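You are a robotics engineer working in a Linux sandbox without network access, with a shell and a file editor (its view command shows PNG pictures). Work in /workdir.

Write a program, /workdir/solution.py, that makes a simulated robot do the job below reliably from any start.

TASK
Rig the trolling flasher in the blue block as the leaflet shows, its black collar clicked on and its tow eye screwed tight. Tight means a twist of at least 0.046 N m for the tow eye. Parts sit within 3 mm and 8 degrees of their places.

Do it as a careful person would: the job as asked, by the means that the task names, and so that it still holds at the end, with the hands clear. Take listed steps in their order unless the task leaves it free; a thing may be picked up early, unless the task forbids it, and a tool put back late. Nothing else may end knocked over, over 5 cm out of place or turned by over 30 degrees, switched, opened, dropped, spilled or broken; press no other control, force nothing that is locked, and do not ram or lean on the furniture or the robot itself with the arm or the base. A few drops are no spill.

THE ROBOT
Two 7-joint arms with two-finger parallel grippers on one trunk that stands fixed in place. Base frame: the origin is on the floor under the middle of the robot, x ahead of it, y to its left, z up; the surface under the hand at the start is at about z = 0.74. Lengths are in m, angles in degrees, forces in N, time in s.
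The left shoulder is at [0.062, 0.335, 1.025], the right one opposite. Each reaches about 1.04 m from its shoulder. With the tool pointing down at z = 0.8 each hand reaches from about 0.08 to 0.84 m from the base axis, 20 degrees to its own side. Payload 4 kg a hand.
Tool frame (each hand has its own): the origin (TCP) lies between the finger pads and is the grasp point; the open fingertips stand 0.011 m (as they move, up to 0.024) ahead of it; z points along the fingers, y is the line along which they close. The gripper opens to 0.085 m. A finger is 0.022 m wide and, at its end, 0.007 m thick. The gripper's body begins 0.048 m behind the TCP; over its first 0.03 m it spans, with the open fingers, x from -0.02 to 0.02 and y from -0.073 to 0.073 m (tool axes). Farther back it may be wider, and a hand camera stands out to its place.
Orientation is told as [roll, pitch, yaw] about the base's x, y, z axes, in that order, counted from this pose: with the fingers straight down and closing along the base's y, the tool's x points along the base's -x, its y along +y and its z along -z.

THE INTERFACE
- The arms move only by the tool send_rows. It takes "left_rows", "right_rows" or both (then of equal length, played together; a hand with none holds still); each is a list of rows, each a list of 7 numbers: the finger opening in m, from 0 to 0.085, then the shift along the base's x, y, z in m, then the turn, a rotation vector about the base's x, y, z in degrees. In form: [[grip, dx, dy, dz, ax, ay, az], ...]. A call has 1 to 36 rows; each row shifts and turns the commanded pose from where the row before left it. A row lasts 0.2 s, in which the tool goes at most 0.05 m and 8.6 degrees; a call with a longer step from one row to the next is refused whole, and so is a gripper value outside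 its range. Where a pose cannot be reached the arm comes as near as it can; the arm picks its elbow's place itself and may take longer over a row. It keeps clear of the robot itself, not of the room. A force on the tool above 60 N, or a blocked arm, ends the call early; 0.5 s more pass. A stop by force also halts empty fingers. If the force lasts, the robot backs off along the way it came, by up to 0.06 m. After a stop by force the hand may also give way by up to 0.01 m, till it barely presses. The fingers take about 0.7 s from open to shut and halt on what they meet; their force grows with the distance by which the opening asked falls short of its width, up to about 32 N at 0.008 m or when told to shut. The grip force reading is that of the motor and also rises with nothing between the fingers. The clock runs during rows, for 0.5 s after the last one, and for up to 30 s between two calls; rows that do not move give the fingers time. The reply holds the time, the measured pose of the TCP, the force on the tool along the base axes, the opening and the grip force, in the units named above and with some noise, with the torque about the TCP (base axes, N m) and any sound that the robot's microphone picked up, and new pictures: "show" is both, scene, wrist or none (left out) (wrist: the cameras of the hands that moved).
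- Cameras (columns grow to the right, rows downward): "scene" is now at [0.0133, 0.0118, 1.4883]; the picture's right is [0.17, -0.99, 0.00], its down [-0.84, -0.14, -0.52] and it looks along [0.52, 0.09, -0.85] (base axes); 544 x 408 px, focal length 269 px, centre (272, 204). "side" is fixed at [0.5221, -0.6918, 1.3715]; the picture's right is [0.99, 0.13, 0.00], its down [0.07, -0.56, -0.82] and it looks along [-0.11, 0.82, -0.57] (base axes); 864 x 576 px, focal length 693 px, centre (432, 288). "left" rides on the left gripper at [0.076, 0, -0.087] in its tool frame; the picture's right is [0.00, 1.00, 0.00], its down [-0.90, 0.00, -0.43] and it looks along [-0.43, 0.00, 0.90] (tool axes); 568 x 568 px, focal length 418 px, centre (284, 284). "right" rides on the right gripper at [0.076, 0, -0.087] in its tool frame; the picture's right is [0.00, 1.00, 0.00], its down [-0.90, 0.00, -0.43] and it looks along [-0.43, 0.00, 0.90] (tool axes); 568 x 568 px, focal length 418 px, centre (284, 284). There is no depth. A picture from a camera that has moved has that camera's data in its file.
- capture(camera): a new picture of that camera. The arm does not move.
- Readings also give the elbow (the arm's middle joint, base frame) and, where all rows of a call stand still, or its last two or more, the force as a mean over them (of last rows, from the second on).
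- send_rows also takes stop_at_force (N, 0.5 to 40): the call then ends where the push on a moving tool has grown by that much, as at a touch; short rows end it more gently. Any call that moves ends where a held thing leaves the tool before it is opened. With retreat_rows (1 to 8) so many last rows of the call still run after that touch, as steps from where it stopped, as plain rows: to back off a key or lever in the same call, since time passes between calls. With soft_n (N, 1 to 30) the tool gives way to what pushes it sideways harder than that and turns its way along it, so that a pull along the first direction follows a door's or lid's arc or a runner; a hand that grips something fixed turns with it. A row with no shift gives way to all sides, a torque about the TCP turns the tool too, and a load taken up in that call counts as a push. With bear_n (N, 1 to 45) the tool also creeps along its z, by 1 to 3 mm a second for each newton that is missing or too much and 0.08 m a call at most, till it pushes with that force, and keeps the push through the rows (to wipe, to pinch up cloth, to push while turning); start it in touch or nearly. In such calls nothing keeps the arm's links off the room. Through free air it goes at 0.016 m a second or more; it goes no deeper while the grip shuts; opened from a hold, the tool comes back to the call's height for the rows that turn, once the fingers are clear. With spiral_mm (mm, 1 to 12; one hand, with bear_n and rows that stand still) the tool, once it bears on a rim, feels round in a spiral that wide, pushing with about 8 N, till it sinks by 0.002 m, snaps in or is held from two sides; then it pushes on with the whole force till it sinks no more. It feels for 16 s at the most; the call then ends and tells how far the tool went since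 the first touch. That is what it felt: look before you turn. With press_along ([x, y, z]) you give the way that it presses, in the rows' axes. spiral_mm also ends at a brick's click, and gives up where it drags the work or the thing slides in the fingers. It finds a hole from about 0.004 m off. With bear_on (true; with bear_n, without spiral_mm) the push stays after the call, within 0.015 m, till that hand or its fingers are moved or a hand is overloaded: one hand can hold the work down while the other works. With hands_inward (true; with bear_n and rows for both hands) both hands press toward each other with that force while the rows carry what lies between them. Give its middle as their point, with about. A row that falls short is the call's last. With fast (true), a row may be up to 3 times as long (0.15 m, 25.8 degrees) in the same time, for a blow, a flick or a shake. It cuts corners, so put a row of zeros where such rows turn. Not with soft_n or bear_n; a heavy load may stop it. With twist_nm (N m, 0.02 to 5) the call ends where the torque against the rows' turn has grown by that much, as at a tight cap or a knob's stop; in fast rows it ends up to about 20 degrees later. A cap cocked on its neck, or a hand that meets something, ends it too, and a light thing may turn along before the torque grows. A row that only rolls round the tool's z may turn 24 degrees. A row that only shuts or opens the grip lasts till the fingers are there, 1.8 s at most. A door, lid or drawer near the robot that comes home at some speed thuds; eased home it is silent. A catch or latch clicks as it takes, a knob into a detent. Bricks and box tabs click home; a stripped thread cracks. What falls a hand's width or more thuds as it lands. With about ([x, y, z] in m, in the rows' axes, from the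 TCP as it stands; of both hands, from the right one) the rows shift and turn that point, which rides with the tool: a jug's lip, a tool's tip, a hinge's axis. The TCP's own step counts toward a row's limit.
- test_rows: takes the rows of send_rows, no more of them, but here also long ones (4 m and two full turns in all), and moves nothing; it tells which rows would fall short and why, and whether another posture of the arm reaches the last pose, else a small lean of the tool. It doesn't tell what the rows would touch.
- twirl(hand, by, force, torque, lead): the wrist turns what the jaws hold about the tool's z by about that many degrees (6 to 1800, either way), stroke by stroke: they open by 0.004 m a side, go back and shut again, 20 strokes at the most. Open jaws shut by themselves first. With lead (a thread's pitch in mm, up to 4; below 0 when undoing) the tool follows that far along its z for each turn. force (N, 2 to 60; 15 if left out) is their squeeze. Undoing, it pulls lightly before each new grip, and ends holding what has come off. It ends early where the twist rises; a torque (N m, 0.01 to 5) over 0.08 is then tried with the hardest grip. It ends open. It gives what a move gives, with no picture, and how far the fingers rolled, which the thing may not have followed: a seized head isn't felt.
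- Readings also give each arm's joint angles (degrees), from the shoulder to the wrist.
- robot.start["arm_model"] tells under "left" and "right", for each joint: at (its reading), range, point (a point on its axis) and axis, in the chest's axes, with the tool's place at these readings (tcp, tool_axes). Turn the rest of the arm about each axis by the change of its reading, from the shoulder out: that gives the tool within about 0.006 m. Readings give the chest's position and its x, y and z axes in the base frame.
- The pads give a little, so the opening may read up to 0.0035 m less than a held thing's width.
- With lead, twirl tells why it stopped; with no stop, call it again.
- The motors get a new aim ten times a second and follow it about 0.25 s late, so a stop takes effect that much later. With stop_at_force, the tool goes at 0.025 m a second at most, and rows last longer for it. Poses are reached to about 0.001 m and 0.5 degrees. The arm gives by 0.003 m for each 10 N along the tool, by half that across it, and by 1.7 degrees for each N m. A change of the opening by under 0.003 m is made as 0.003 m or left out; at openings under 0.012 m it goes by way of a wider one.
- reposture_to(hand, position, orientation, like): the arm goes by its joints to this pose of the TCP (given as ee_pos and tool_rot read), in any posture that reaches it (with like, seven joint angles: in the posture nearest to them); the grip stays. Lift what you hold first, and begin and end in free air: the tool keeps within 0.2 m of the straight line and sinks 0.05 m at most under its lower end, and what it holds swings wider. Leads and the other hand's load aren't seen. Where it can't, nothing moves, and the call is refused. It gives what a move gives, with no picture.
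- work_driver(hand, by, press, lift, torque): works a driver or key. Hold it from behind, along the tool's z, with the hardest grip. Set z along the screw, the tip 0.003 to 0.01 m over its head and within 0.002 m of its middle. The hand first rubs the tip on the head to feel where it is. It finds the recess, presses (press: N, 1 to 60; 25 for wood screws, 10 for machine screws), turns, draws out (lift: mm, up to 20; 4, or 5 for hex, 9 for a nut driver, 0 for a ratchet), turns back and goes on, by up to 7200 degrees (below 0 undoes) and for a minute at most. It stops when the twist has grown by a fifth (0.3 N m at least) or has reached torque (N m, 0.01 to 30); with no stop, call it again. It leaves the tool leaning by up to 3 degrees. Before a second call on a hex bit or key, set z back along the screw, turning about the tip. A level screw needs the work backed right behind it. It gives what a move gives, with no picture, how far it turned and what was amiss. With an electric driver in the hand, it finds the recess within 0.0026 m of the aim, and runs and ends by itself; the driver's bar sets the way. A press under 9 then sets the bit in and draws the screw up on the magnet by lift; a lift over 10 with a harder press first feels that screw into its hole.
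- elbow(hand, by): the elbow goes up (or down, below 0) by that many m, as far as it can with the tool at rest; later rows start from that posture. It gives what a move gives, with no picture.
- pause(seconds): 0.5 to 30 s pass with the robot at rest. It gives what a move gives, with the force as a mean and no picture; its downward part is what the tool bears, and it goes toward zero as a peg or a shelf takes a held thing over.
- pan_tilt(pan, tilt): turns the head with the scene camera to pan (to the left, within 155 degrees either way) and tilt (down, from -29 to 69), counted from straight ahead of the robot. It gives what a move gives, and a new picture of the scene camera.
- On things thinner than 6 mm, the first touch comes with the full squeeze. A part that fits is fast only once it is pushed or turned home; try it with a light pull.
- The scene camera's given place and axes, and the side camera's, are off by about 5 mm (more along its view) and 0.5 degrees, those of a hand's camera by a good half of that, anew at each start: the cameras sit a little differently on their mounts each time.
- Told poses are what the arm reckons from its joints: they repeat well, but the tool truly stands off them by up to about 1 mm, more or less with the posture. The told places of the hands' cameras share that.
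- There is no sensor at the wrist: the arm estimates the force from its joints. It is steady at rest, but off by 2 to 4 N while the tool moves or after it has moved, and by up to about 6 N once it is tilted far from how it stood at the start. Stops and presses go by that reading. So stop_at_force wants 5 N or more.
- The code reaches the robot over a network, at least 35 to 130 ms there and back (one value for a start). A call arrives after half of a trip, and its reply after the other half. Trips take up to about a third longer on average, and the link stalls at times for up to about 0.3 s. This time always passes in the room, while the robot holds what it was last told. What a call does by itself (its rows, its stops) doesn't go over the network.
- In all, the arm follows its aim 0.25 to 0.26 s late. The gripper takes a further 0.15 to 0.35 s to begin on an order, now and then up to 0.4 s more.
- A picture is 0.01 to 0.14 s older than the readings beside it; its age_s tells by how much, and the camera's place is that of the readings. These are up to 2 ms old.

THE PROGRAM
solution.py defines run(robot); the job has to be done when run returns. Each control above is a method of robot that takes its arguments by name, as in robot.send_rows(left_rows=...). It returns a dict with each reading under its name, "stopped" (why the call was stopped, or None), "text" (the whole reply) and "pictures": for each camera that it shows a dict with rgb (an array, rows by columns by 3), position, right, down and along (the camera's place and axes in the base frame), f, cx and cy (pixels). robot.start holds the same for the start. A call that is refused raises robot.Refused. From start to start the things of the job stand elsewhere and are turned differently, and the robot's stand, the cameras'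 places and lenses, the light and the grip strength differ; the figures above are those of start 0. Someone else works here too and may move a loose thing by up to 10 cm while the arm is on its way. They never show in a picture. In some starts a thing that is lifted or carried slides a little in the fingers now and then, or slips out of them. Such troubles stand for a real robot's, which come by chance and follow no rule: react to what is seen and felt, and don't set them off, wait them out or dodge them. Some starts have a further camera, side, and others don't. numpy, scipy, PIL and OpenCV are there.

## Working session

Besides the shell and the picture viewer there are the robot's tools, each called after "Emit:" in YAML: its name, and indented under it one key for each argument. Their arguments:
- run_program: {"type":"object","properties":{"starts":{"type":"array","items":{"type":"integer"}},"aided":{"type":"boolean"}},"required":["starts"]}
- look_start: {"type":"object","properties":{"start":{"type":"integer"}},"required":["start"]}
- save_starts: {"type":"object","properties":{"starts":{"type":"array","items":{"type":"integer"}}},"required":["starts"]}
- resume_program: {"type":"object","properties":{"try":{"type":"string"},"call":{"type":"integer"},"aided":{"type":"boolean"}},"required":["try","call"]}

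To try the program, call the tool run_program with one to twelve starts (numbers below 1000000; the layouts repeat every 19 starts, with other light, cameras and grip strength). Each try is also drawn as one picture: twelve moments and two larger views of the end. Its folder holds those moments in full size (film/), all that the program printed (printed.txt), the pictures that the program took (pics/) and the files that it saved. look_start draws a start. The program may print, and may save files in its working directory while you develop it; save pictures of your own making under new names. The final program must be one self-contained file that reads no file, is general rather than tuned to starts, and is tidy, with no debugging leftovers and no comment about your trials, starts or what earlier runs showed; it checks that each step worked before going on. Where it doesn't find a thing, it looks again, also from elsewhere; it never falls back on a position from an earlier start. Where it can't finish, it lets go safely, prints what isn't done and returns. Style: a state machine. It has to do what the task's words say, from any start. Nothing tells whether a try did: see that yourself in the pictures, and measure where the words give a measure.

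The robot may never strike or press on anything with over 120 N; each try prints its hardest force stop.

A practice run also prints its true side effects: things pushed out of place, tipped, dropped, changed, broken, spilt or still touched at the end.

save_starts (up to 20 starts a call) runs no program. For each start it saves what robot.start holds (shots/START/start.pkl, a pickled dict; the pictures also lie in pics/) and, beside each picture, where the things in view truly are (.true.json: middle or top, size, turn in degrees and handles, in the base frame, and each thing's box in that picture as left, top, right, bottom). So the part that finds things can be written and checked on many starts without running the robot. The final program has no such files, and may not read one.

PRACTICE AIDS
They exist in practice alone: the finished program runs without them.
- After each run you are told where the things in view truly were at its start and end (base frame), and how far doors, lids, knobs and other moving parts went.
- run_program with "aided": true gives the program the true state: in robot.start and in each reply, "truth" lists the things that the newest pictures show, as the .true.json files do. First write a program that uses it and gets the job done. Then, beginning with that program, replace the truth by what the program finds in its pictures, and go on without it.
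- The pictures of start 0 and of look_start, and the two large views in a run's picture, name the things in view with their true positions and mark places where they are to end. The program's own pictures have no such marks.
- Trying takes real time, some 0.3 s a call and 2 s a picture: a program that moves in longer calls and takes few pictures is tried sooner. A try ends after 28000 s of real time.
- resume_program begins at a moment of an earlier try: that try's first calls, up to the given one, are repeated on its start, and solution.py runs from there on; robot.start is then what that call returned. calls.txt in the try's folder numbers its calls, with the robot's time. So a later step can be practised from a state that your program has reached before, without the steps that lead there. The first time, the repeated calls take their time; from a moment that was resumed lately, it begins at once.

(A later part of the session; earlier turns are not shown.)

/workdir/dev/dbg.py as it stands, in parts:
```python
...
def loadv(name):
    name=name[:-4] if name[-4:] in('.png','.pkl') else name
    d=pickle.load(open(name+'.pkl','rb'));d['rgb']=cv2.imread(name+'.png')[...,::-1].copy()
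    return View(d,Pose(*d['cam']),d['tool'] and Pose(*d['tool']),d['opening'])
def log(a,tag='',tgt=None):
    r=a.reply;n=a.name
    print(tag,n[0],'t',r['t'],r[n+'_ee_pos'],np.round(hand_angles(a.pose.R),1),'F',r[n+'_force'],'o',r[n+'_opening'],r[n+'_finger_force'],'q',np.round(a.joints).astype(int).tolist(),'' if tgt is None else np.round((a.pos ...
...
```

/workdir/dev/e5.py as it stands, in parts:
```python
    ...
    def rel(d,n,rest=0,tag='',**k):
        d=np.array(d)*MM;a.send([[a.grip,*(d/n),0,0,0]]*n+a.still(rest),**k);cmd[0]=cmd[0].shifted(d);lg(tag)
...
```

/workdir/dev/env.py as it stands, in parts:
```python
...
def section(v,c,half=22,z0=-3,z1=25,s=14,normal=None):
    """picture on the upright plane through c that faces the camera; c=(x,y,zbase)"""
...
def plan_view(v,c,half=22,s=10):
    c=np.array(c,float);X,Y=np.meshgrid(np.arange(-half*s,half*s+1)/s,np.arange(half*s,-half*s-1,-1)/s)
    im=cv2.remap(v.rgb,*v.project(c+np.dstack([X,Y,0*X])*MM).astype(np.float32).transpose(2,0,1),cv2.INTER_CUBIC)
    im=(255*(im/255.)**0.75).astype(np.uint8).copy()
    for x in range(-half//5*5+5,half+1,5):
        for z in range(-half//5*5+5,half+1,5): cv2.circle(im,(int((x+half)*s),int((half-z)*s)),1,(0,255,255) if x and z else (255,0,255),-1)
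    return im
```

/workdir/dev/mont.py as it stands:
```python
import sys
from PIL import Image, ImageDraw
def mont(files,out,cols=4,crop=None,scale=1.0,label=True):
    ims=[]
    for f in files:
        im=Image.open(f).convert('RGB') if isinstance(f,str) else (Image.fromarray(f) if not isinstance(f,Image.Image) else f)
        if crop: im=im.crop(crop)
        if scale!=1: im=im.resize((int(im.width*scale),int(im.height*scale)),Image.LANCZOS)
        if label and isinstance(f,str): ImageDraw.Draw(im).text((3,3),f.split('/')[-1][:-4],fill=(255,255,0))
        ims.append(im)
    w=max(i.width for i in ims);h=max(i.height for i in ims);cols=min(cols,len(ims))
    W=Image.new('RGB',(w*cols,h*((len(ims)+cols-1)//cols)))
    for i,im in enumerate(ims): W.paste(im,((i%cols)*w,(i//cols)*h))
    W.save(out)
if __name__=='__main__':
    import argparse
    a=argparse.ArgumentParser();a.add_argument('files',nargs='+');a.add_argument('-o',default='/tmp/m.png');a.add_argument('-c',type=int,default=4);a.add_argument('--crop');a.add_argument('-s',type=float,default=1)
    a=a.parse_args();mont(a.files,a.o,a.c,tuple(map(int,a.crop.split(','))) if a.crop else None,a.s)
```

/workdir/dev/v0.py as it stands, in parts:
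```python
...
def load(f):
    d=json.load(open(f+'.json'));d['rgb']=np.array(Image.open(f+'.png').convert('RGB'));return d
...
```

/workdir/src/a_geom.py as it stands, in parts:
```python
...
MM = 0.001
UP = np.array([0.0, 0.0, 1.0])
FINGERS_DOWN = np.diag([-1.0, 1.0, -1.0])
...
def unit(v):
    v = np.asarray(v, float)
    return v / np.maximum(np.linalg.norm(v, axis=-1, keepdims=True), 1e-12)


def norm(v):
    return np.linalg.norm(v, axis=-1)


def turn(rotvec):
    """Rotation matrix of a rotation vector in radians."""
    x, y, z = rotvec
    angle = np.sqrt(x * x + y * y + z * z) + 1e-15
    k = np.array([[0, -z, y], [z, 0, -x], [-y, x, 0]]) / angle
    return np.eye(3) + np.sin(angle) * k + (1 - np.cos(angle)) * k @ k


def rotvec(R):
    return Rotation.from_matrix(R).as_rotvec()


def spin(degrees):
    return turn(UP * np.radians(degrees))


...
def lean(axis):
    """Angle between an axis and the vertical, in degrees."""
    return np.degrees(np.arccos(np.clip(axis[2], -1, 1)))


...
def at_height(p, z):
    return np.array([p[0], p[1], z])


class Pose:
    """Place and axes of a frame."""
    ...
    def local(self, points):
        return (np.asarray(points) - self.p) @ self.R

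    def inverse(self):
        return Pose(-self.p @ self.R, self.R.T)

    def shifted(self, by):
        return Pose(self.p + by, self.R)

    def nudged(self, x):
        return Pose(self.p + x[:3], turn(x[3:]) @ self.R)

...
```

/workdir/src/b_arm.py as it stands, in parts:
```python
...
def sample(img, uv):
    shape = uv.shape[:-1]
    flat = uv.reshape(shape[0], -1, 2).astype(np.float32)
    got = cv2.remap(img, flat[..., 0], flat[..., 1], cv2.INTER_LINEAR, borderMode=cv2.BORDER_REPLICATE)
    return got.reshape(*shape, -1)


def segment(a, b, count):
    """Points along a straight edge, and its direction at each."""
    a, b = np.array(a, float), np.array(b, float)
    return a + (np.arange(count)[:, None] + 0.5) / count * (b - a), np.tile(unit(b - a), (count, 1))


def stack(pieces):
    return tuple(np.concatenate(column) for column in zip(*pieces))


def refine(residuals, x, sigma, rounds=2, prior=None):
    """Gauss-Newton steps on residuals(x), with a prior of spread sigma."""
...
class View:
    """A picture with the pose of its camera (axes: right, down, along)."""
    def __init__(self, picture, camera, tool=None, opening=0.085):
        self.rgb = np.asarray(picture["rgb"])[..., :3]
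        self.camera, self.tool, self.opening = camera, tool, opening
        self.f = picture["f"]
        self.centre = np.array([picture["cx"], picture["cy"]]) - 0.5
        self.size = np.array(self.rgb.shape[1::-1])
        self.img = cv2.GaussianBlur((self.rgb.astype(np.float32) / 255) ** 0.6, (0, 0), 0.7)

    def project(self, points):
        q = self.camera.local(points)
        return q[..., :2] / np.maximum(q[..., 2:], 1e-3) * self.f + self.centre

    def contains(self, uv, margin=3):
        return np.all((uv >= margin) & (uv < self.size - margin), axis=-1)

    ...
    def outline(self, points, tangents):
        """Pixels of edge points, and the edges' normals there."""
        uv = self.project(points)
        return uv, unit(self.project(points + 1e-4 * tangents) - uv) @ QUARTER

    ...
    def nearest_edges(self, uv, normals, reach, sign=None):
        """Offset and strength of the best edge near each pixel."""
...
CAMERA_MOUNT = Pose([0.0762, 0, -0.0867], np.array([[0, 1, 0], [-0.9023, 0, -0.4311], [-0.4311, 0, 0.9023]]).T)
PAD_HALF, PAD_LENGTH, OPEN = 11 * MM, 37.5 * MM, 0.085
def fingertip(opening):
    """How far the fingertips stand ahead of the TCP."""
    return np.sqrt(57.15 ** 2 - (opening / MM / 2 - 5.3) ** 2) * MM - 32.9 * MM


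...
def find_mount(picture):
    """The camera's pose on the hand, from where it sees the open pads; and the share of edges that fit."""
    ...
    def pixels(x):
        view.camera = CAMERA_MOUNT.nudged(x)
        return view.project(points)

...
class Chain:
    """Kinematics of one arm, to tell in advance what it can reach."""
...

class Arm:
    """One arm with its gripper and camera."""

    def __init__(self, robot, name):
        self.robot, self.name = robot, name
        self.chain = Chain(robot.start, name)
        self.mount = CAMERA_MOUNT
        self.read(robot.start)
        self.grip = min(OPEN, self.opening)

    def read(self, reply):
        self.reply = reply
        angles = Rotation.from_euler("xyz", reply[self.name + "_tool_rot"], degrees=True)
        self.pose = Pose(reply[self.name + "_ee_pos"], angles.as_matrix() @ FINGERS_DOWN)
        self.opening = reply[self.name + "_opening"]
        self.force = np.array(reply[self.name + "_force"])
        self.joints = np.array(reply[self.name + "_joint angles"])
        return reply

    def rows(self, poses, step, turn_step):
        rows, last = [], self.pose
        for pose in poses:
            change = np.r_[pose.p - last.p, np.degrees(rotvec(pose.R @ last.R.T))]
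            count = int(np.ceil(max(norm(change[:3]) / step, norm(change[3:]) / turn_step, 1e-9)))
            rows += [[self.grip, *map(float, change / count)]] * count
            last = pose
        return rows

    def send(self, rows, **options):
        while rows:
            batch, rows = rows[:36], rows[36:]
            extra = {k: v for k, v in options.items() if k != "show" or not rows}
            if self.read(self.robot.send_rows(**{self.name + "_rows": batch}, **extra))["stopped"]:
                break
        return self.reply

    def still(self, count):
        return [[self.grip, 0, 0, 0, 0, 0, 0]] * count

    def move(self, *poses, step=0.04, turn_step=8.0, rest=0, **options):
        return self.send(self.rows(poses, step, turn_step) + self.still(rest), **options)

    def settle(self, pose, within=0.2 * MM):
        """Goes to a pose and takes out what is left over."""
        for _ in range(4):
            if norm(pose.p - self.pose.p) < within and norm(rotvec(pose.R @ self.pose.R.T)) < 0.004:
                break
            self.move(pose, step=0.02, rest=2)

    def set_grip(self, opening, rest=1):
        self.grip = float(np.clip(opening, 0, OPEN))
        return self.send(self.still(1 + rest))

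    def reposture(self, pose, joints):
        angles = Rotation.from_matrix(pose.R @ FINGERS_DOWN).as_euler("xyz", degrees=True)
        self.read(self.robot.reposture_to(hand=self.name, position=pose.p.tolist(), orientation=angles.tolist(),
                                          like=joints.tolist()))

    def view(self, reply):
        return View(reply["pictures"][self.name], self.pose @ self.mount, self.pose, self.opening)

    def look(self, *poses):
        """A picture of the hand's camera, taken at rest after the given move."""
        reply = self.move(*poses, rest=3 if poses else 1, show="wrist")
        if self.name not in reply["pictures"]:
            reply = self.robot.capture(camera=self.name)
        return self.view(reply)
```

Emit:
run_program:
  starts: [0]
  aided: true

```text
start 0: the program ran to its end; ended at 64 s after 48 calls; force stops 0; side effects: none; picture: runs/007_start0/film.png
truly, at the start (base frame, m): keel weight middle [0.462, 0.298, 0.766], turned -41.0 degrees; green rig bead middle [0.575, 0.446, 0.746], turned -15.0 degrees; star bush middle [0.433, 0.359, 0.767], turned -77.0 degrees; disc star middle [0.54, 0.35, 0.779], turned -90.0 degrees; red rig bead middle [0.397, 0.446, 0.746], turned -178.0 degrees; leaf carrier middle [0.536, 0.213, 0.775], turned -64.0 degrees; core tube middle [0.575, -0.065, 0.783], turned -90.0 degrees; rotor leaf middle [0.561, -0.125, 0.804], turned 0.0 degrees; rotor leaf middle [0.561, -0.17, 0.804], turned 0.0 degrees; rotor leaf middle [0.561, -0.215, 0.804], turned 0.0 degrees; rotor leaf middle [0.561, -0.26, 0.804], turned 0.0 degrees; leaf hood middle [0.34, 0.059, 0.767], turned -125.0 degrees; red rig bead middle [0.416, -0.028, 0.763], turned 78.0 degrees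; nose cone middle [0.39, -0.16, 0.766], turned -90.0 degrees; green rig bead middle [0.619, -0.07, 0.763], turned 88.0 degrees; flasher shaft middle [0.45, 0.074, 0.772], turned 0.0 degrees
truly, at the end (base frame, m): keel weight middle [0.462, 0.298, 0.766], turned -41.0 degrees; green rig bead middle [0.575, 0.446, 0.746], turned -15.0 degrees; star bush middle [0.433, 0.359, 0.767], turned -77.0 degrees; disc star middle [0.54, 0.35, 0.779], turned -90.0 degrees; red rig bead middle [0.397, 0.446, 0.746], turned -178.0 degrees; leaf carrier middle [0.536, 0.213, 0.775], turned -64.0 degrees; core tube middle [0.575, -0.065, 0.783], turned -90.0 degrees; rotor leaf middle [0.561, -0.125, 0.804], turned 0.0 degrees; rotor leaf middle [0.561, -0.17, 0.804], turned 0.0 degrees; rotor leaf middle [0.561, -0.215, 0.804], turned 0.0 degrees; rotor leaf middle [0.561, -0.26, 0.804], turned 0.0 degrees; leaf hood middle [0.34, 0.059, 0.767], turned -125.0 degrees; red rig bead middle [0.416, -0.028, 0.763], turned 78.0 degrees; nose cone middle [0.39, -0.16, 0.766], turned -90.0 degrees; green rig bead middle [0.619, -0.07, 0.763], turned 88.0 degrees; flasher shaft middle [0.45, 0.074, 0.772], turned 0.0 degrees
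.3 3.5]
hold t 16.1 [ 0.  -0.2  0. ] [0.2  0.16 0.01] [3.8 0.3 3.3]
slow down t 17.3 [ 0.3  0.  -0.4] [0.13 0.24 0.01] [3.3 0.5 3.8]
slow down t 18.6 [ 0.1  0.1 -0.8] [0.13 0.24 0.01] [3.2 0.5 3.2]
slow down t 19.8 [ 0.2  0.3 -0. ] [0.13 0.24 0.01] [2.9 0.6 3.5]
slow down t 21.0 [ 0.1  0.  -0.2] [0.13 0.24 0.01] [2.9 0.7 3.9]
slow down t 22.2 [ 0.2  0.2 -0.3] [0.13 0.24 0.01] [3. 1. 4.]
slow down t 23.4 [ 0.2  0.1 -0.3] [ 0.08  0.2  -0.07] [2.9 1.2 4. ]
hold t 24.2 [ 0.2  0.2 -0. ] [ 0.15  0.12 -0.07] [2.8 1.4 4. ]
hold t 25.0 [ 0.2  0.2 -0. ] [ 0.15  0.12 -0.07] [2.7 1.3 3.9]
hold t 25.8 [ 0.2  0.2 -0. ] [ 0.15  0.12 -0.07] [2.8 1.  3.9]
[0.5, 0, 0] t 26.6 [-0.3  0.2 -0. ] [ 0.15  0.12 -0.07] [2.9 1.2 3.9]
[0.5, 0, 0] t 27.4 [ 0.2  0.3 -0. ] [ 0.15  0.12 -0.07] [2.9 1.3 3.9]
[0.5, 0, 0] t 28.2 [-0.4  0.3 -0.1] [ 0.15  0.12 -0.07] [3.  1.2 3.6]
[-0.5, 0, 0] t 29.0 [ 0.1  0.3 -0. ] [ 0.15  0.12 -0.07] [2.8 1.4 3.9]
[-0.5, 0, 0] t 29.8 [ 0.2  0.1 -0.2] [0.13 0.24 0.01] [3.1 1.5 3.7]
[0, 0.5, 0] t 30.6 [-0.3 -0.4  0.1] [ 0.15  0.12 -0.07] [2.6 1.8 3.9]
[0, 0.5, 0] t 31.4 [ 0.3  0.4 -0.1] [0.2  0.16 0.01] [2.2 1.5 3.2]
[0, -0.5, 0] t 32.2 [ 0.6 -0.2 -0.5] [ 0.08  0.2  -0.07] [2.3 2.2 3.7]
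[0, -0.5, 0] t 33.0 [ 0.5  0.4 -0.2] [ 0.15  0.12 -0.07] [2.2 2.3 3.6]
slow down t 34.2 [-0.6  0.3 -0.2] [0.2  0.16 0.01] [2.6 1.7 3.6]
slow down t 35.4 [0.  0.5 0.2] [ 0.08  0.2  -0.07] [1.9 1.9 3.3]
slow down t 36.6 [-0.3  0.2 -0.9] [ 0.08  0.2  -0.07] [2.4 2.  3.1]
slow down t 37.8 [-0.2  0.4 -0.1] [0.2  0.16 0.01] [2.2 1.9 3. ]
up t 38.8 [-0.5 -0.2 -0. ] [ 0.08  0.2  -0.07] [2.1 0.6 2. ]
5 down t 39.6 [-0.5 -0.1  0.1] [ 0.08  0.2  -0.07] [2.7 0.4 2.6]
5 down t 40.4 [-0.5  0.   0.1] [ 0.15  0.12 -0.07] [2.6 0.9 2. ]
5 down t 41.2 [-0.3  0.2 -0.6] [ 0.08  0.2  -0.07] [1.3 0.7 2.4]
5 down t 42.0 [0.2 0.4 0.2] [0.2  0.16 0.01] [0.7 0.3 2.3]
up t 43.0 [-0.3  0.1 -0.2] [0.2  0.16 0.01] [ 2.7 -0.2  3.7]
saf down t 44.8 [-0.3  0.1  0.1] [ 0.08  0.2  -0.07] [2.3 0.4 4.1]
saf down t 46.6 [0.  0.2 0.3] [ 0.15  0.12 -0.07] [2.3 1.2 3.5]
saf down t 48.4 [ 0.   0.3 -0. ] [ 0.08  0.2  -0.07] [2.9 0.6 2.9]
up t 49.4 [ 0.  -0.2 -0.4] [ 0.08  0.2  -0.07] [ 1.4 -0.1  2.2]
v slow down t 52.4 [ 0.4 -0.4  0.6] [0.13 0.24 0.01] [ 0.6 -0.7  3.3]
v slow down t 55.4 [ 0.5 -0.1  0.7] [0.13 0.24 0.01] [1.7 0.1 3. ]
v slow down t 58.4 [ 0.2 -0.2 -0. ] [0.13 0.24 0.01] [1.2 0.7 3.3]
hold t 61.0 [ 0.3 -0.2  0.3] [0.2  0.16 0.01] [1.  0.8 3.5]
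hold t 63.6 [ 0.3 -0.2  0.3] [0.2  0.16 0.01] [1.1 0.8 3.5]
```

```bash
cd /workdir
cat > /tmp/a.py <<'E'
exec(open('/workdir/dev/env.py').read())
import json
class Rb: pass
S={};rows=[]
for s in range(19):
    d=pickle.load(open(f'/workdir/shots/{s}/start.pkl','rb'));rb=Rb();rb.start=d
    T=json.load(open(f'/workdir/shots/{s}/pics/000_scene.true.json'))['things']
    sh=[t for t in T if t['name']=='flasher shaft'][0]['centre']
    for h in('left','right'):
        a=Arm(rb,h);a.mount,q=find_mount(d['pictures'][h]);v=a.view(d)
        if q<.85: print('mount',s,h,q)
        X,Y=np.meshgrid(np.arange(-.10,.17,.005),np.arange(-.35,.33,.005));P=np.c_[X.ravel()+sh[0],Y.ravel()+sh[1],X.ravel()*0+.758]
        uv=v.project(P);ok=v.contains(uv)&(uv[:,1]<340)
        if ok.sum()<100: continue
        L=np.log(cv2.GaussianBlur(v.rgb.astype(np.float32),(0,0),.7)+6)
        w=np.median(sample(L,uv[ok]),0);rows.append(np.exp(w)-6)
        def add(n,P):
            uv=v.project(np.array(P).reshape(-1,3));ok=v.contains(uv)&(uv[:,1]<345)
            if ok.any():
                D=sample(L,uv[ok])-w;S.setdefault(n,[]).append(np.c_[D[:,0]-D[:,1],D[:,1]-D[:,2],D.mean(1)])
        add('wood',P[::7]);add('table',P[::7]*[0,1,1]+[sh[0]-.15,0,-.018]);add('block',np.array(sh)+[.08,0,.013]+np.random.uniform(-1,1,(30,3))*[.03,.04,0])
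        for t in T:
            r={'keel weight':.005,'star bush':.005,'leaf hood':.02,'leaf carrier':.005,'core tube':.004,'nose cone':.005,'disc star':.026}.get(t['name'],.004)
            an=np.arange(12)*np.pi/6
            if t['name'] in('rotor leaf','flasher shaft'): add(t['name'],np.array(t['centre'])+np.outer(np.linspace(-.02,.02,9),[0,0,1] if t['name'][0]=='r' else [0,3,0]));continue
            if t['tilt']<2: add(t['name'],np.c_[t['centre'][0]+r*np.cos(an),t['centre'][1]+r*np.sin(an),an*0+t['foot_top_z'][1]-.001])
print(np.min(rows,0),np.max(rows,0))
np.set_printoptions(precision=2)
for k,v in S.items():
    v=np.vstack(v);print(f'{k:15s}',len(v),'R-G',np.percentile(v[:,0],[3,25,50,75,97]),'G-B',np.percentile(v[:,1],[3,25,50,75,97]),'L',np.percentile(v[:,2],[3,50,97]))
E
python3 /tmp/a.py
```

```text
mount 6 left 0.8454545454545455
[129.1311 102.8414  65.5433] [246.7669 193.4297 132.897 ]
wood            20072 R-G [-0.3  -0.03 -0.01  0.01  0.15] G-B [-0.44 -0.02 -0.    0.02  0.13] L [-0.71 -0.    0.19]
keel weight     132 R-G [-0.22 -0.2  -0.18 -0.17 -0.15] G-B [-0.33 -0.32 -0.3  -0.29 -0.27] L [-0.46 -0.26  0.06]
star bush       153 R-G [-0.24 -0.17 -0.16 -0.15 -0.14] G-B [-0.34 -0.27 -0.26 -0.25 -0.23] L [0.18 0.39 0.46]
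disc star       228 R-G [-0.13 -0.11 -0.1  -0.09 -0.08] G-B [-0.21 -0.19 -0.18 -0.17 -0.14] L [-0.28 -0.14 -0.03]
leaf carrier    233 R-G [0.37 0.51 0.55 0.57 0.6 ] G-B [0.14 0.37 0.44 0.5  0.65] L [-0.55 -0.3  -0.05]
table           6275 R-G [-0.37 -0.35 -0.34 -0.32 -0.3 ] G-B [-0.22 -0.21 -0.2  -0.18 -0.17] L [-0.53 -0.37 -0.22]
block           718 R-G [-0.37 -0.34 -0.31 -0.28 -0.02] G-B [-0.49 -0.47 -0.44 -0.41 -0.07] L [-0.66 -0.48 -0.18]
leaf hood       131 R-G [0.42 0.47 0.5  0.55 0.61] G-B [0.04 0.14 0.23 0.4  0.77] L [-0.49 -0.2   0.01]
red rig bead    354 R-G [0.34 0.71 0.93 1.07 1.22] G-B [-0.25 -0.2  -0.13 -0.06  0.04] L [-1.07 -0.62 -0.07]
nose cone       189 R-G [-0.21 -0.16 -0.12 -0.07  0.  ] G-B [-0.35 -0.29 -0.23 -0.15 -0.01] L [-0.36  0.02  0.48]
flasher shaft   199 R-G [-0.19 -0.16 -0.14 -0.11  0.  ] G-B [-0.34 -0.29 -0.26 -0.23 -0.09] L [-0.48  0.09  0.44]
green rig bead  405 R-G [-0.73 -0.68 -0.65 -0.59 -0.42] G-B [0.29 0.51 0.58 0.65 0.75] L [-0.64 -0.3  -0.03]
core tube       180 R-G [-0.17 -0.16 -0.15 -0.14 -0.08] G-B [-0.27 -0.26 -0.25 -0.23 -0.15] L [-0.16  0.33  0.48]
rotor leaf      545 R-G [-0.09 -0.07 -0.06 -0.03  0.03] G-B [-0.19 -0.17 -0.14 -0.12 -0.02] L [-0.75 -0.27  0.07]
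```

```bash
cd /workdir; cat > /tmp/a.py <<'E'
exec(open('/workdir/dev/env.py').read())
import json
def old(n,h):
    f='/workdir/runs/003_start0/'+n;d=json.load(open(f+'.json'));d['rgb']=cv2.imread(f+'.png')[...,::-1].copy()
    m,q=find_mount(pickle.load(open('/workdir/shots/0/start.pkl','rb'))['pictures'][h])
    told=Pose(d['position'],np.array([d['right'],d['down'],d['along']]).T)
    return View(d,told@CAMERA_MOUNT.inverse()@m)
ims=[plan_view(old('a_block','left'),[.53,.074,.785],half=62,s=5),plan_view(old('a_block','left'),[.53,.074,.785],half=12,s=26),plan_view(old('a_star','left'),[.54,.35,.779],half=50,s=6),plan_view(old('a_toweye','right'),[.603,-.163,.764],half=15,s=20),plan_view(loadv('/workdir/runs/006_start0/t_leaf'),[.561,-.26,.78],half=30,s=10),
section(old('b_star','left'),[.54,.35,.758],half=50,z0=-30,z1=50,s=6)]
ims[-1]=section(old('b_bush','left'),[.54,.35,.758],half=50,z0=-30,z1=60,s=6)
mont(ims,'/tmp/m.png',3)
E
python3 /tmp/a.py
```

```text
(no output)
```

View /tmp/m.png

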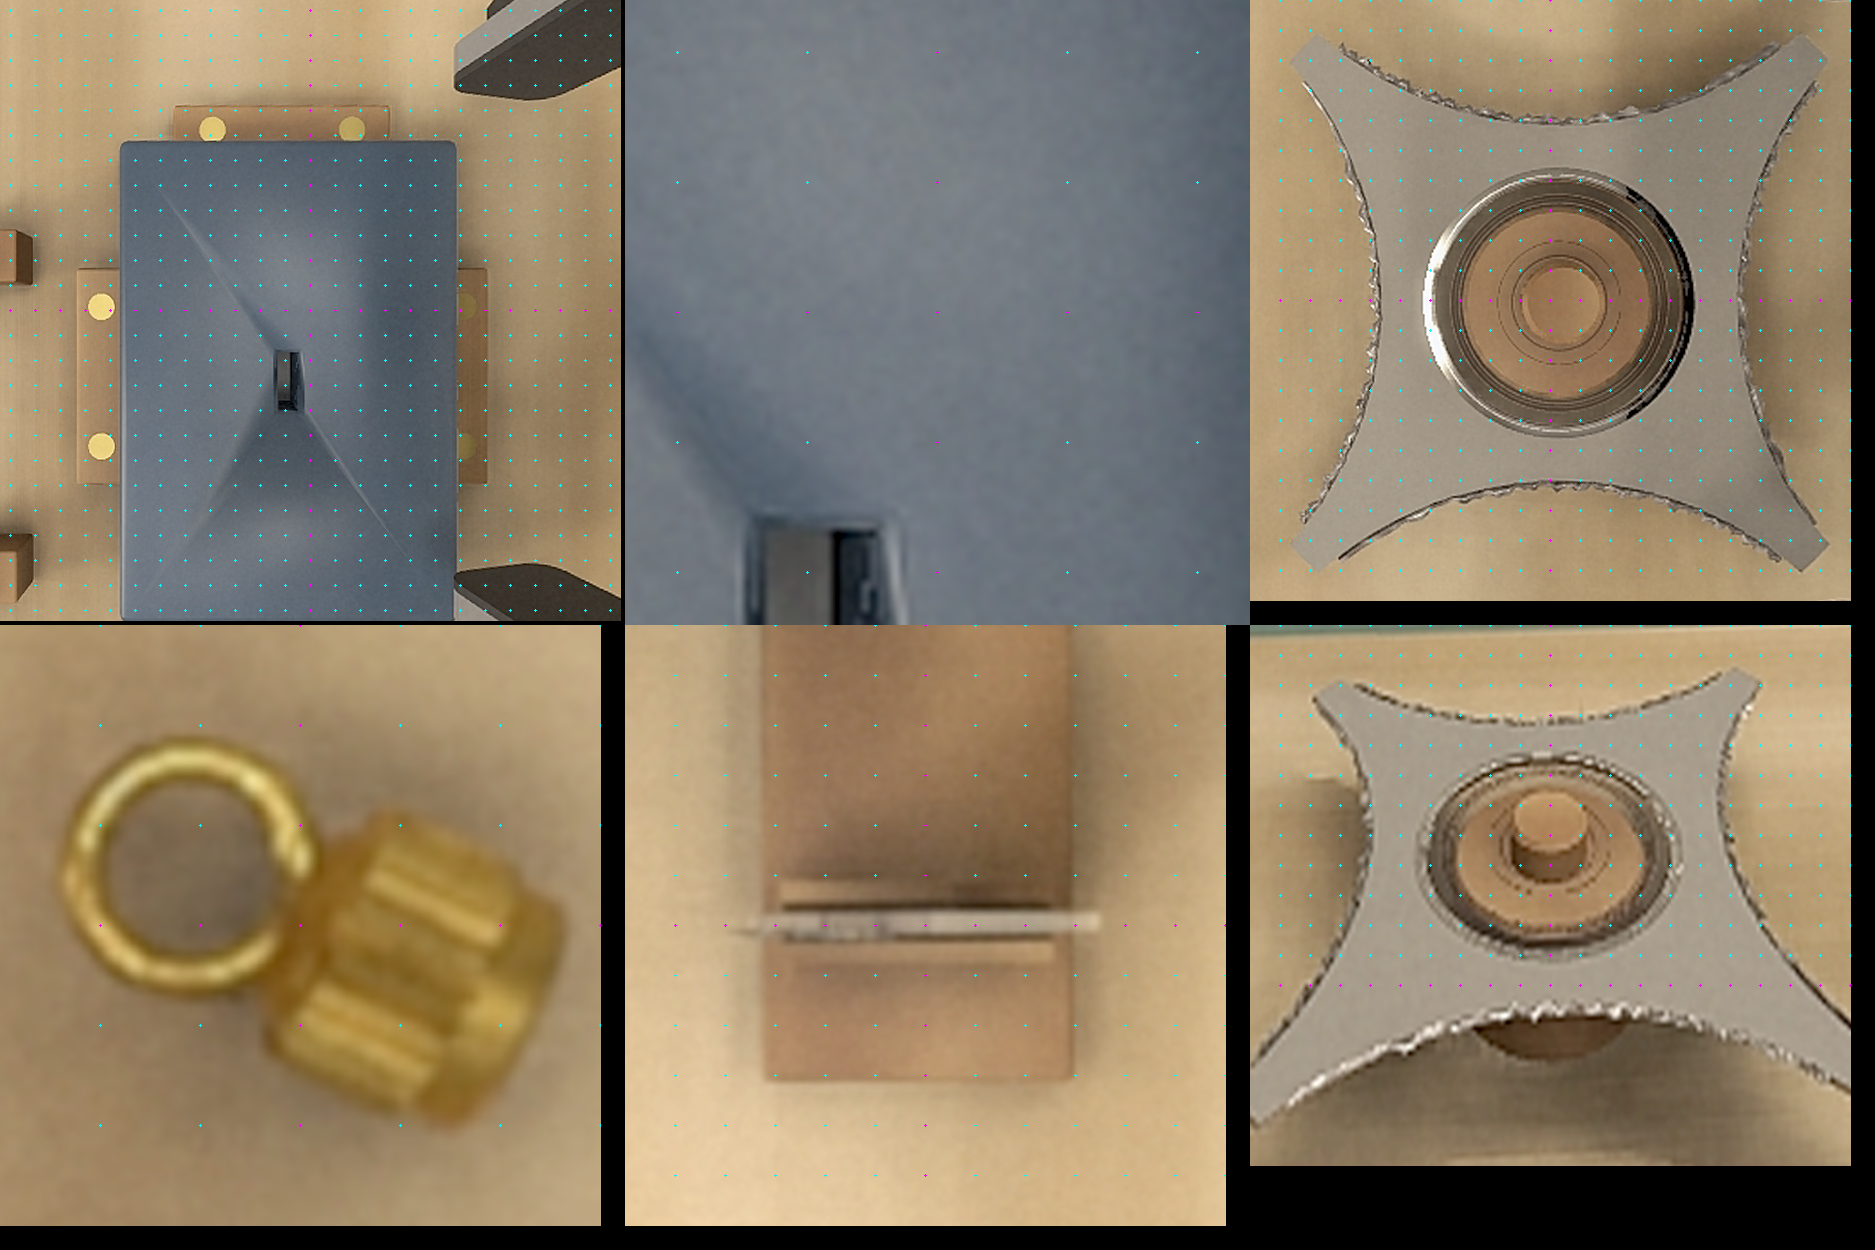

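```bash
cd /workdir
cat > src/c_shapes.py <<'E'


# ---------------------------------------------------------------- shapes (sizes in mm)

def circle(count):
    angles = (np.arange(count) + 0.5) * 2 * np.pi / count
    return np.c_[np.cos(angles), np.sin(angles), np.zeros(count)]


def ring_edge(radius, z):
    out = circle(int(np.clip(radius / MM * 3, 16, 48)))
    return out * radius + UP * z, np.cross(UP, out), out


class Round:
    """A turned, convex piece: (radius, height) from its foot up, round a bore with chamfered mouths."""

    def __init__(self, outline, bore=0.0, mouths=(0.7, 0.7), place=None):
        self.r, self.z = np.array(outline, float).T * MM
        self.bore, self.mouths, self.place = bore * MM, np.array(mouths) * MM, place or Pose()
        r, z = np.r_[0, self.r, 0], np.r_[self.z[0], self.z, self.z[-1]]
        self.normals = unit(np.c_[np.diff(z), -np.diff(r)])
        self.anchors = np.c_[r[:-1], z[:-1]]
        self.corners = np.concatenate([circle(20) * r + UP * z for r, z in zip(self.r, self.z)])

    def edges(self, eye):
        pieces = []
        for k, (r, z) in enumerate(zip(self.r, self.z)):
            points, tangents, out = ring_edge(r, z)
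            below, above = (n[0] * (out @ eye - r) + n[1] * (eye[2] - z) > 0 for n in self.normals[k:k + 2])
            keep = below | above if self.normals[k] @ self.normals[k + 1] < 0.5 else below != above
            pieces.append((points[keep], tangents[keep]))
        for k, (nr, nz) in enumerate(self.normals[1:-1]):
            cosine = (self.r[k] - nz * (eye[2] - self.z[k]) / max(nr, 1e-6)) / max(np.hypot(*eye[:2]), 1e-6)
            for angle in np.arctan2(eye[1], eye[0]) + np.array([1, -1]) * np.arccos(cosine) if abs(cosine) < 1 else ():
                out = np.array([np.cos(angle), np.sin(angle), 0])
                a, b = (out * self.r[j] + UP * self.z[j] for j in (k, k + 1))
                pieces.append(segment(a, b, int(np.clip(norm(b - a) / (1.5 * MM), 1, 40))))
        if self.bore:
            pieces += [ring_edge(self.bore, z)[:2] for z in (self.z[0] + self.mouths[0], self.z[-1] - self.mouths[1])]
        return stack(pieces)

    def holds(self, points):
        r, z = np.hypot(points[..., 0], points[..., 1]), points[..., 2]
        mouth = np.maximum(0, np.maximum(self.z[0] + self.mouths[0] - z, z - self.z[-1] + self.mouths[1]))
        inner = self.bore + mouth + 0.1 * MM if self.bore else -1
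        return (z > self.z[0]) & (z < self.z[-1]) & (r > inner) & (r < np.interp(z, self.z, self.r) - 0.15 * MM)

    def draw(self, mask, pixels):
        patch = fill(np.zeros_like(mask), cv2.convexHull(pixels(self.corners)))
        if self.bore > 3 * MM:
            ends = [fill(np.zeros_like(mask), pixels(circle(20) * self.bore + UP * z)) for z in self.z[[0, -1]]]
            patch &= ~(ends[0] & ends[1])
        mask |= patch

    def cloud(self):
        points = []
        for z in np.linspace(self.z[0], self.z[-1], int((self.z[-1] - self.z[0]) / (5 * MM)) + 2):
            outer = np.interp(z, self.z, self.r)
            for r in np.arange(outer, 0, -8 * MM):
                points.append(circle(int(r / MM * 1.3) + 3) * r + UP * z)
        return np.concatenate(points)


class Box:
    def __init__(self, low, high, place=None):
        self.low, self.high, self.place = np.array(low) * MM, np.array(high) * MM, place or Pose()
        self.corners = np.array([np.where([i & 1, i & 2, i & 4], self.high, self.low) for i in range(8)])

    def edges(self, eye):
        pairs = [(self.corners[i], self.corners[i | bit]) for bit in (1, 2, 4) for i in range(8) if not i & bit]
        return stack([segment(a, b, int(np.clip(norm(b - a) / (2.5 * MM), 2, 16))) for a, b in pairs])

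    def holds(self, points):
        return np.all((points > self.low + 0.1 * MM) & (points < self.high - 0.1 * MM), axis=-1)

    def draw(self, mask, pixels):
        fill(mask, cv2.convexHull(pixels(self.corners)))

    def cloud(self):
        axes = [np.linspace(a, b, int((b - a) / (6 * MM)) + 2) for a, b in zip(self.low, self.high)]
        grid = np.stack(np.meshgrid(*axes), -1).reshape(-1, 3)
        return grid[~self.holds(grid)]


class Sheet:
    """A thin flat piece, given by its rim."""

    def __init__(self, rim, place=None):
        self.corners, self.place = np.c_[rim, np.zeros(len(rim))] * MM, place or Pose()

    def edges(self, eye):
        pairs = zip(self.corners, np.roll(self.corners, -1, 0))
        return stack([segment(a, b, max(1, round(norm(b - a) / (3 * MM)))) for a, b in pairs])

    def holds(self, points):
        return np.zeros(points.shape[:-1], bool)

    def draw(self, mask, pixels):
        fill(mask, pixels(self.corners))

    def cloud(self):
        rim = self.edges(None)[0][::2]
        return np.concatenate([rim, (rim + rim.mean(0)) / 2])


def fill(mask, polygon):
    return cv2.fillPoly(mask, [np.round(np.reshape(polygon, (-1, 2)) * 16).astype(np.int32)], 1, shift=4)


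class Shape:
    """A thing made of pieces; its z is its axis, counted from its foot."""

    SIGHT_STEPS = np.array([0.5, 1, 1.7, 2.6, 3.8, 5.5, 8, 11, 15, 19, 24, 30, 38, 48]) * MM

    def __init__(self, *pieces):
        self.pieces = pieces
        self.corners = np.concatenate([piece.place(piece.corners) for piece in pieces])
        self.cloud = np.concatenate([piece.place(piece.cloud()) for piece in pieces])
        self.height = self.corners[:, 2].max()
        self.middle = UP * self.height / 2
        self.radius = norm(self.corners - self.middle).max()

    def edges(self, eye):
        """Edge points that can be seen from eye, and their directions."""
        found = []
        for piece in self.pieces:
            points, tangents = piece.edges(piece.place.local(eye))
            found.append((piece.place(points), tangents @ piece.place.R.T))
        points, tangents = stack(found)
        sight = unit(eye - points)
        line = points[:, None] + self.SIGHT_STEPS[:, None] * sight[:, None]
        hidden = np.any([piece.holds(piece.place.local(line)).any(1) for piece in self.pieces], axis=0)
        keep = ~hidden & (abs((sight * tangents).sum(1)) < 0.995)
        return points[keep], tangents[keep]

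    def draw(self, view, pose, mask=None, corner=(0, 0)):
        mask = np.zeros(view.size[::-1], np.uint8) if mask is None else mask
        for piece in self.pieces:
            frame = pose @ piece.place
            piece.draw(mask, lambda points: (view.project(frame(points)) - corner).astype(np.float32))
        return mask

    def resting(self, R, xy, floor):
        """The pose with these axes whose middle is over xy and that touches the floor."""
        return Pose(at_height(xy - R @ self.middle, floor - (self.corners @ R[2]).min()), R)


def star_rim():
    arc = np.radians(np.linspace(-40.9, 40.9, 15))
    side = np.c_[91.3 - 61 * np.cos(arc), 61 * np.sin(arc)]
    return np.concatenate([side @ spin(angle)[:2, :2].T for angle in (0, 90, 180, 270)])


def leaf_rim():
    z = np.linspace(0, 80, 17)
    half = np.sqrt(59.4 ** 2 - (z - 40) ** 2) - 43.9
    return np.r_[np.c_[half, z], np.c_[-half, z][-2:0:-1]]


ON_EDGE = turn([np.pi / 2, 0, 0])
BORE = 2.2
BEAD = Shape(Round([(4.4, 0), (5.9, 1.5), (6.5, 3.8), (6.5, 6.2), (5.9, 8.5), (4.4, 10)], BORE))
KEEL = Shape(Round([(7, 0), (9, 2.2), (9, 13.8), (7, 16)], BORE))
BUSH = Shape(Round([(12.5, 0), (13, 0.5), (13, 7.2), (12.2, 8)], BORE, (0.7, 0)),
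             Round([(7.2, 8), (7.2, 17), (6.3, 18)], BORE, (0, 0.7)))
COLLAR = Shape(Round([(12.7, 0), (13.7, 1), (13.7, 7), (12.7, 8)], 7.3))
CARRIER = Shape(Round([(7.5, 0), (7.5, 33.3), (6.8, 34)], BORE),
                *[Box((7, -3.35, 0), (35.5, 3.35, 21), Pose(R=spin(angle))) for angle in (0, 90, 180, 270)])
TUBE = Shape(Round([(5, 0), (5.5, 0.5), (5.5, 50.3), (5, 50.8)], BORE))
HOOD = Shape(Round([(31, 0), (31, 8.3), (30.3, 9)], BORE, (0.7, 0)), Round([(7.8, 9), (7.8, 18.3), (7.1, 19)], BORE, (0, 0.7)))
CONE = Shape(Round([(9.5, 0), (10, 0.5), (10, 6), (5.5, 15)], BORE))
EYE = Shape(Round([(6, 0), (6.4, 2.5), (6.4, 9.5), (3.5, 11.8)]),
            Round([(5.7, -1), (6.4, -0.4), (6.4, 0.4), (5.7, 1)], 4.4, (0, 0), Pose([0, 0, 17 * MM], ON_EDGE)))
STAR = Shape(Sheet(star_rim(), Pose(UP * 0.6 * MM)), Sheet(circle(32)[:, :2] * 22.3, Pose(UP * 1.2 * MM)))
LEAF = Shape(Sheet(leaf_rim(), Pose(R=ON_EDGE)))
ROD = Round([(1.65, 25), (1.65, 221.7), (1.2, 222.6), (0.4, 223)])
SHAFT = Shape(Box((-6, -2, 0), (6, 2, 22)), Round([(5, 22), (5, 25)]), ROD)
BLOCK = Shape(Box((-35, -50, 0), (35, 50, 22)))


def hand_boxes(opening):
    """The hand as boxes in the tool frame: pads, fingers, links, body, camera and wrist."""
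    face, tip = opening / 2 / MM, fingertip(opening) / MM
    sided = [((-11, face, tip - 37.5), (11, face + 6.5, tip)),
             ((-8, face + 6, tip - 22), (8, face + 13, tip - 2)),
             ((-14, face + 1, tip - 50), (14, face + 20, tip - 22)),
             ((-20, min(face, 8), -62), (20, face / 2 + 46, tip - 47))]
    boxes = sided + [((a[0], -b[1], a[2]), (b[0], -a[1], b[2])) for a, b in sided]
    boxes += [((-20, -73, -105), (20, 73, -52)), ((-38, -42, -150), (38, 42, -100)), ((-56, -20, -123), (-34, 20, -84)),
              ((60, -18, -118), (99, 18, -83)), ((30, -48, -172), (84, 48, -135)), ((-46, -46, -350), (46, 46, -150))]
    return np.array(boxes) * MM


def finger_mask(view):
    """The pixels of a hand's picture that its own fingers cover."""
    mask = np.zeros(view.size[::-1], np.uint8)
    for low, high in hand_boxes(view.opening)[:9]:
        fill(mask, cv2.convexHull(view.project(view.tool(Box(low / MM, high / MM).corners)).astype(np.float32)))
    return cv2.dilate(mask, np.ones((5, 5), np.uint8))


# ---------------------------------------------------------------- fitting shapes to pictures

def seen_edges(shape, pose, view):
    points, tangents = shape.edges(pose.local(view.camera.p))
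    uv, normals = view.outline(pose(points), tangents @ pose.R.T)
    keep = view.contains(uv, 6)
    pixel = np.round(uv[keep]).astype(int)
    keep[keep] = view.covered[pixel[:, 1], pixel[:, 0]] == 0
    return points[keep], uv[keep], normals[keep]


def fit(shape, pose, views, shift, tilt, reaches=(6, 4, 3, 2, 2), prior=None, pivot=None):
    """Fits a shape's edges to pictures; shift (m) and tilt (degrees) say how far it may be off the prior.

    Gives the pose and the share of its edges that were found.
    """
    prior = prior or pose
    pivot = shape.middle if pivot is None else pivot
    sigma = np.r_[np.broadcast_to(shift, 3), np.radians(np.broadcast_to(tilt, 3))]
    base = Pose(prior(pivot), prior.R)
    x = np.r_[pose(pivot) - base.p, rotvec(pose.R @ prior.R.T)]
    share = 0.0

    def placed(x):
        return base.nudged(x) @ Pose(-pivot)

    for reach in reaches:
        marks = []
        for view in views:
            points, uv, normals = seen_edges(shape, placed(x), view)
            if len(points) > 3:
                offset, strength = view.nearest_edges(uv, normals, reach)
                marks.append((view, points, uv + normals * offset[:, None], normals, strength))
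        if not marks:
            return pose, 0.0

        def misses(x):
            now = placed(x)
            return np.concatenate([((view.project(now(points)) - target) * normals).sum(1)
                                   for view, points, target, normals, _ in marks])

        strength = np.concatenate([mark[4] for mark in marks])
        for _ in range(2):
            weight = np.clip(strength / 0.04, 0, 1) / np.sqrt(1 + (3 * misses(x) / reach) ** 2) / 1.2
            x = refine(lambda x: misses(x) * weight, x, sigma, 1)
        share = np.mean(np.clip(strength / 0.025, 0, 1) * np.exp(-0.5 * (misses(x) / 0.9) ** 2))
    return placed(x), share


def best_shift(shape, pose, view, reach):
    """The pose, moved across the view to where its edges meet the most contrast (reach in m)."""
    points, uv, normals = seen_edges(shape, pose, view)
    if len(points) < 8:
        return pose
    depth = view.camera.local(pose(points))[:, 2].mean()
    span = reach * view.f / depth
    shifts = np.mgrid[-span:span + 0.01:1.0, -span:span + 0.01:1.0].reshape(2, -1).T
    shifts = shifts[norm(shifts) <= span]
    spots = uv[:, None] + shifts
    g = norm(sample(view.img, spots + normals[:, None]) - sample(view.img, spots - normals[:, None]))
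    merit = np.sqrt(np.minimum(g, 0.15)).mean(0) * (1 - 0.1 * (norm(shifts) / span) ** 2)
    return pose.shifted(view.camera.R[:, :2] @ shifts[merit.argmax()] * depth / view.f)
E
python3 - <<'E'
import re
s=open('/workdir/src/b_arm.py').read()
s=s.replace('''        self.img = cv2.GaussianBlur((self.rgb.astype(np.float32) / 255) ** 0.6, (0, 0), 0.7)
''','''        self.img = cv2.GaussianBlur((self.rgb.astype(np.float32) / 255) ** 0.6, (0, 0), 0.7)
        self.covered = finger_mask(self) if tool else np.zeros(self.rgb.shape[:2], np.uint8)
''')
i=s.index('class Arm:')
s=s[:i]+'''class Arm:
    """One arm with its gripper and camera. Rows are steps of the commanded pose, which is kept as aim."""

    def __init__(self, robot, name):
        self.robot, self.name = robot, name
        self.chain = Chain(robot.start, name)
        self.mount = CAMERA_MOUNT
        self.read(robot.start)
        self.aim, self.grip = self.pose, min(OPEN, self.opening)
        self.heard = ""

    def read(self, reply):
        self.reply = reply
        angles = Rotation.from_euler("xyz", reply[self.name + "_tool_rot"], degrees=True)
        self.pose = Pose(reply[self.name + "_ee_pos"], angles.as_matrix() @ FINGERS_DOWN)
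        self.opening = reply[self.name + "_opening"]
        self.force = np.array(reply[self.name + "_force"])
        self.joints = np.array(reply[self.name + "_joint angles"])

    def rows(self, poses, step=0.045, turn_step=8.0):
        rows, last = [], self.aim
        for pose in poses:
            change = np.r_[pose.p - last.p, np.degrees(rotvec(pose.R @ last.R.T))]
            count = int(np.ceil(max(norm(change[:3]) / step, norm(change[3:]) / turn_step, 1e-9)))
            rows += [[self.grip, *map(float, change / count)]] * count
            last = pose
        return rows

    def move(self, *poses, step=0.045, turn_step=8.0, rest=0, show=None, **options):
        """Moves through poses and tells whether it got to the last."""
        rows = self.rows(poses, step, turn_step) + [[self.grip, 0, 0, 0, 0, 0, 0]] * rest
        for first in range(0, len(rows), 36):
            batch = rows[first:first + 36]
            if show and first + 36 >= len(rows):
                options["show"] = show
            self.read(self.robot.send_rows(**{self.name + "_rows": batch}, **options))
            self.heard += self.reply["text"]
            for row in batch:
                self.aim = self.aim.nudged(np.r_[row[1:4], np.radians(row[4:])])
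            astray = norm(self.pose.p - self.aim.p) > 6 * MM or norm(rotvec(self.pose.R @ self.aim.R.T)) > 0.04
            if self.reply["stopped"] or astray:
                self.aim = self.pose
                return False
        return True

    def set_grip(self, opening, rest=2):
        self.grip = float(np.clip(opening, 0, OPEN))
        self.move(rest=rest)

    def reposture(self, pose, joints):
        angles = Rotation.from_matrix(pose.R @ FINGERS_DOWN).as_euler("xyz", degrees=True)
        self.read(self.robot.reposture_to(hand=self.name, position=pose.p.tolist(), orientation=angles.tolist(),
                                          like=joints.tolist()))
        self.aim = pose if norm(pose.p - self.pose.p) < 4 * MM else self.pose

    def look(self, *poses, **options):
        """A picture of the hand's camera, taken at rest after the given move."""
        self.move(*poses, rest=2, show="wrist", **options)
        pictures = self.reply["pictures"]
        picture = pictures.get(self.name) or self.robot.capture(camera=self.name)["pictures"][self.name]
        view = View(picture, self.pose @ self.mount, self.pose, self.opening)
        view.arm = self
        return view
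'''
open('/workdir/src/b_arm.py','w').write(s)
E
cat >> dev/env.py <<'E'
def overlay(v,shape,pose,half=None,s=3,more=()):
    c=v.project(pose(shape.middle));half=half or int(shape.radius*v.f/v.camera.local(pose(shape.middle))[2]*1.25)+6
    s=s if s>20 else s*2*half;k=s/(2*half)
    M=np.array([[k,0,(half-c[0])*k],[0,k,(half-c[1])*k]]);im=cv2.warpAffine(v.rgb,M,(int(s),int(s)),flags=cv2.INTER_CUBIC)
    for sh,po in ((shape,pose),*more):
        for u in seen_edges(sh,po,v)[1]: cv2.circle(im,tuple(np.round((M@np.r_[u,1])*16).astype(int)),20,(0,255,255),-1,cv2.LINE_AA,4)
    return im
E
cat > /tmp/a.py <<'E'
exec(open('/workdir/dev/env.py').read())
import time
D='/workdir/runs/006_start0/';ims=[]
for n,sh,c,yaw in [('collar',COLLAR,[0.361,0.366],0),('bush',BUSH,[0.433,0.359],0),('keel',KEEL,[0.462,0.298],0),('bead',BEAD,[0.416,-0.028],0),('cone',CONE,[0.39,-0.16],0),('hood',HOOD,[0.34,0.059],0),('carrier',CARRIER,[.536,.213],-64),('tube',TUBE,[.575,-.065],0),('leaf',LEAF,[.561,-.26],0)]:
    vs=[loadv(D+k+n) for k in('s_','t_') if os.path.exists(D+k+n+'.png')]
    t=time.time();p0=Pose(c+[.758 if n!='leaf' else .764],spin(yaw));p,q=fit(sh,p0,vs,[.003,.003,.003 if len(vs)>1 else .0003],3)
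    print(n,np.round((p.p-p0.p)*1000,2),round(lean(p.axis),2),round(p.yaw,1),round(q,2),round(time.time()-t,2))
    ims+=[overlay(v,sh,p,s=330) for v in vs]
mont(ims,'/tmp/m.png',6)
E
python3 /tmp/a.py
```

```text
collar [-0.99  0.78 -0.15] 0.83 0.0 0.87 0.01
bush [-0.96  0.26 -0.11] 0.55 -0.0 0.87 0.01
keel [-0.11 -0.05  0.27] 2.49 -0.0 0.83 0.01
bead [-0.01  0.43  0.2 ] 0.37 0.0 0.89 0.01
cone [-0.07  0.54  0.26] 0.24 0.0 0.78 0.01
hood [-0.1   0.42 -0.42] 1.24 1.3 0.81 0.02
carrier [0.25 0.   0.11] 0.61 -63.4 0.58 0.04
tube [-0.28  0.13  0.49] 0.14 -0.0 0.8 0.01
leaf [-2.08  1.32  0.99] 1.74 0.4 0.73 0.02
```

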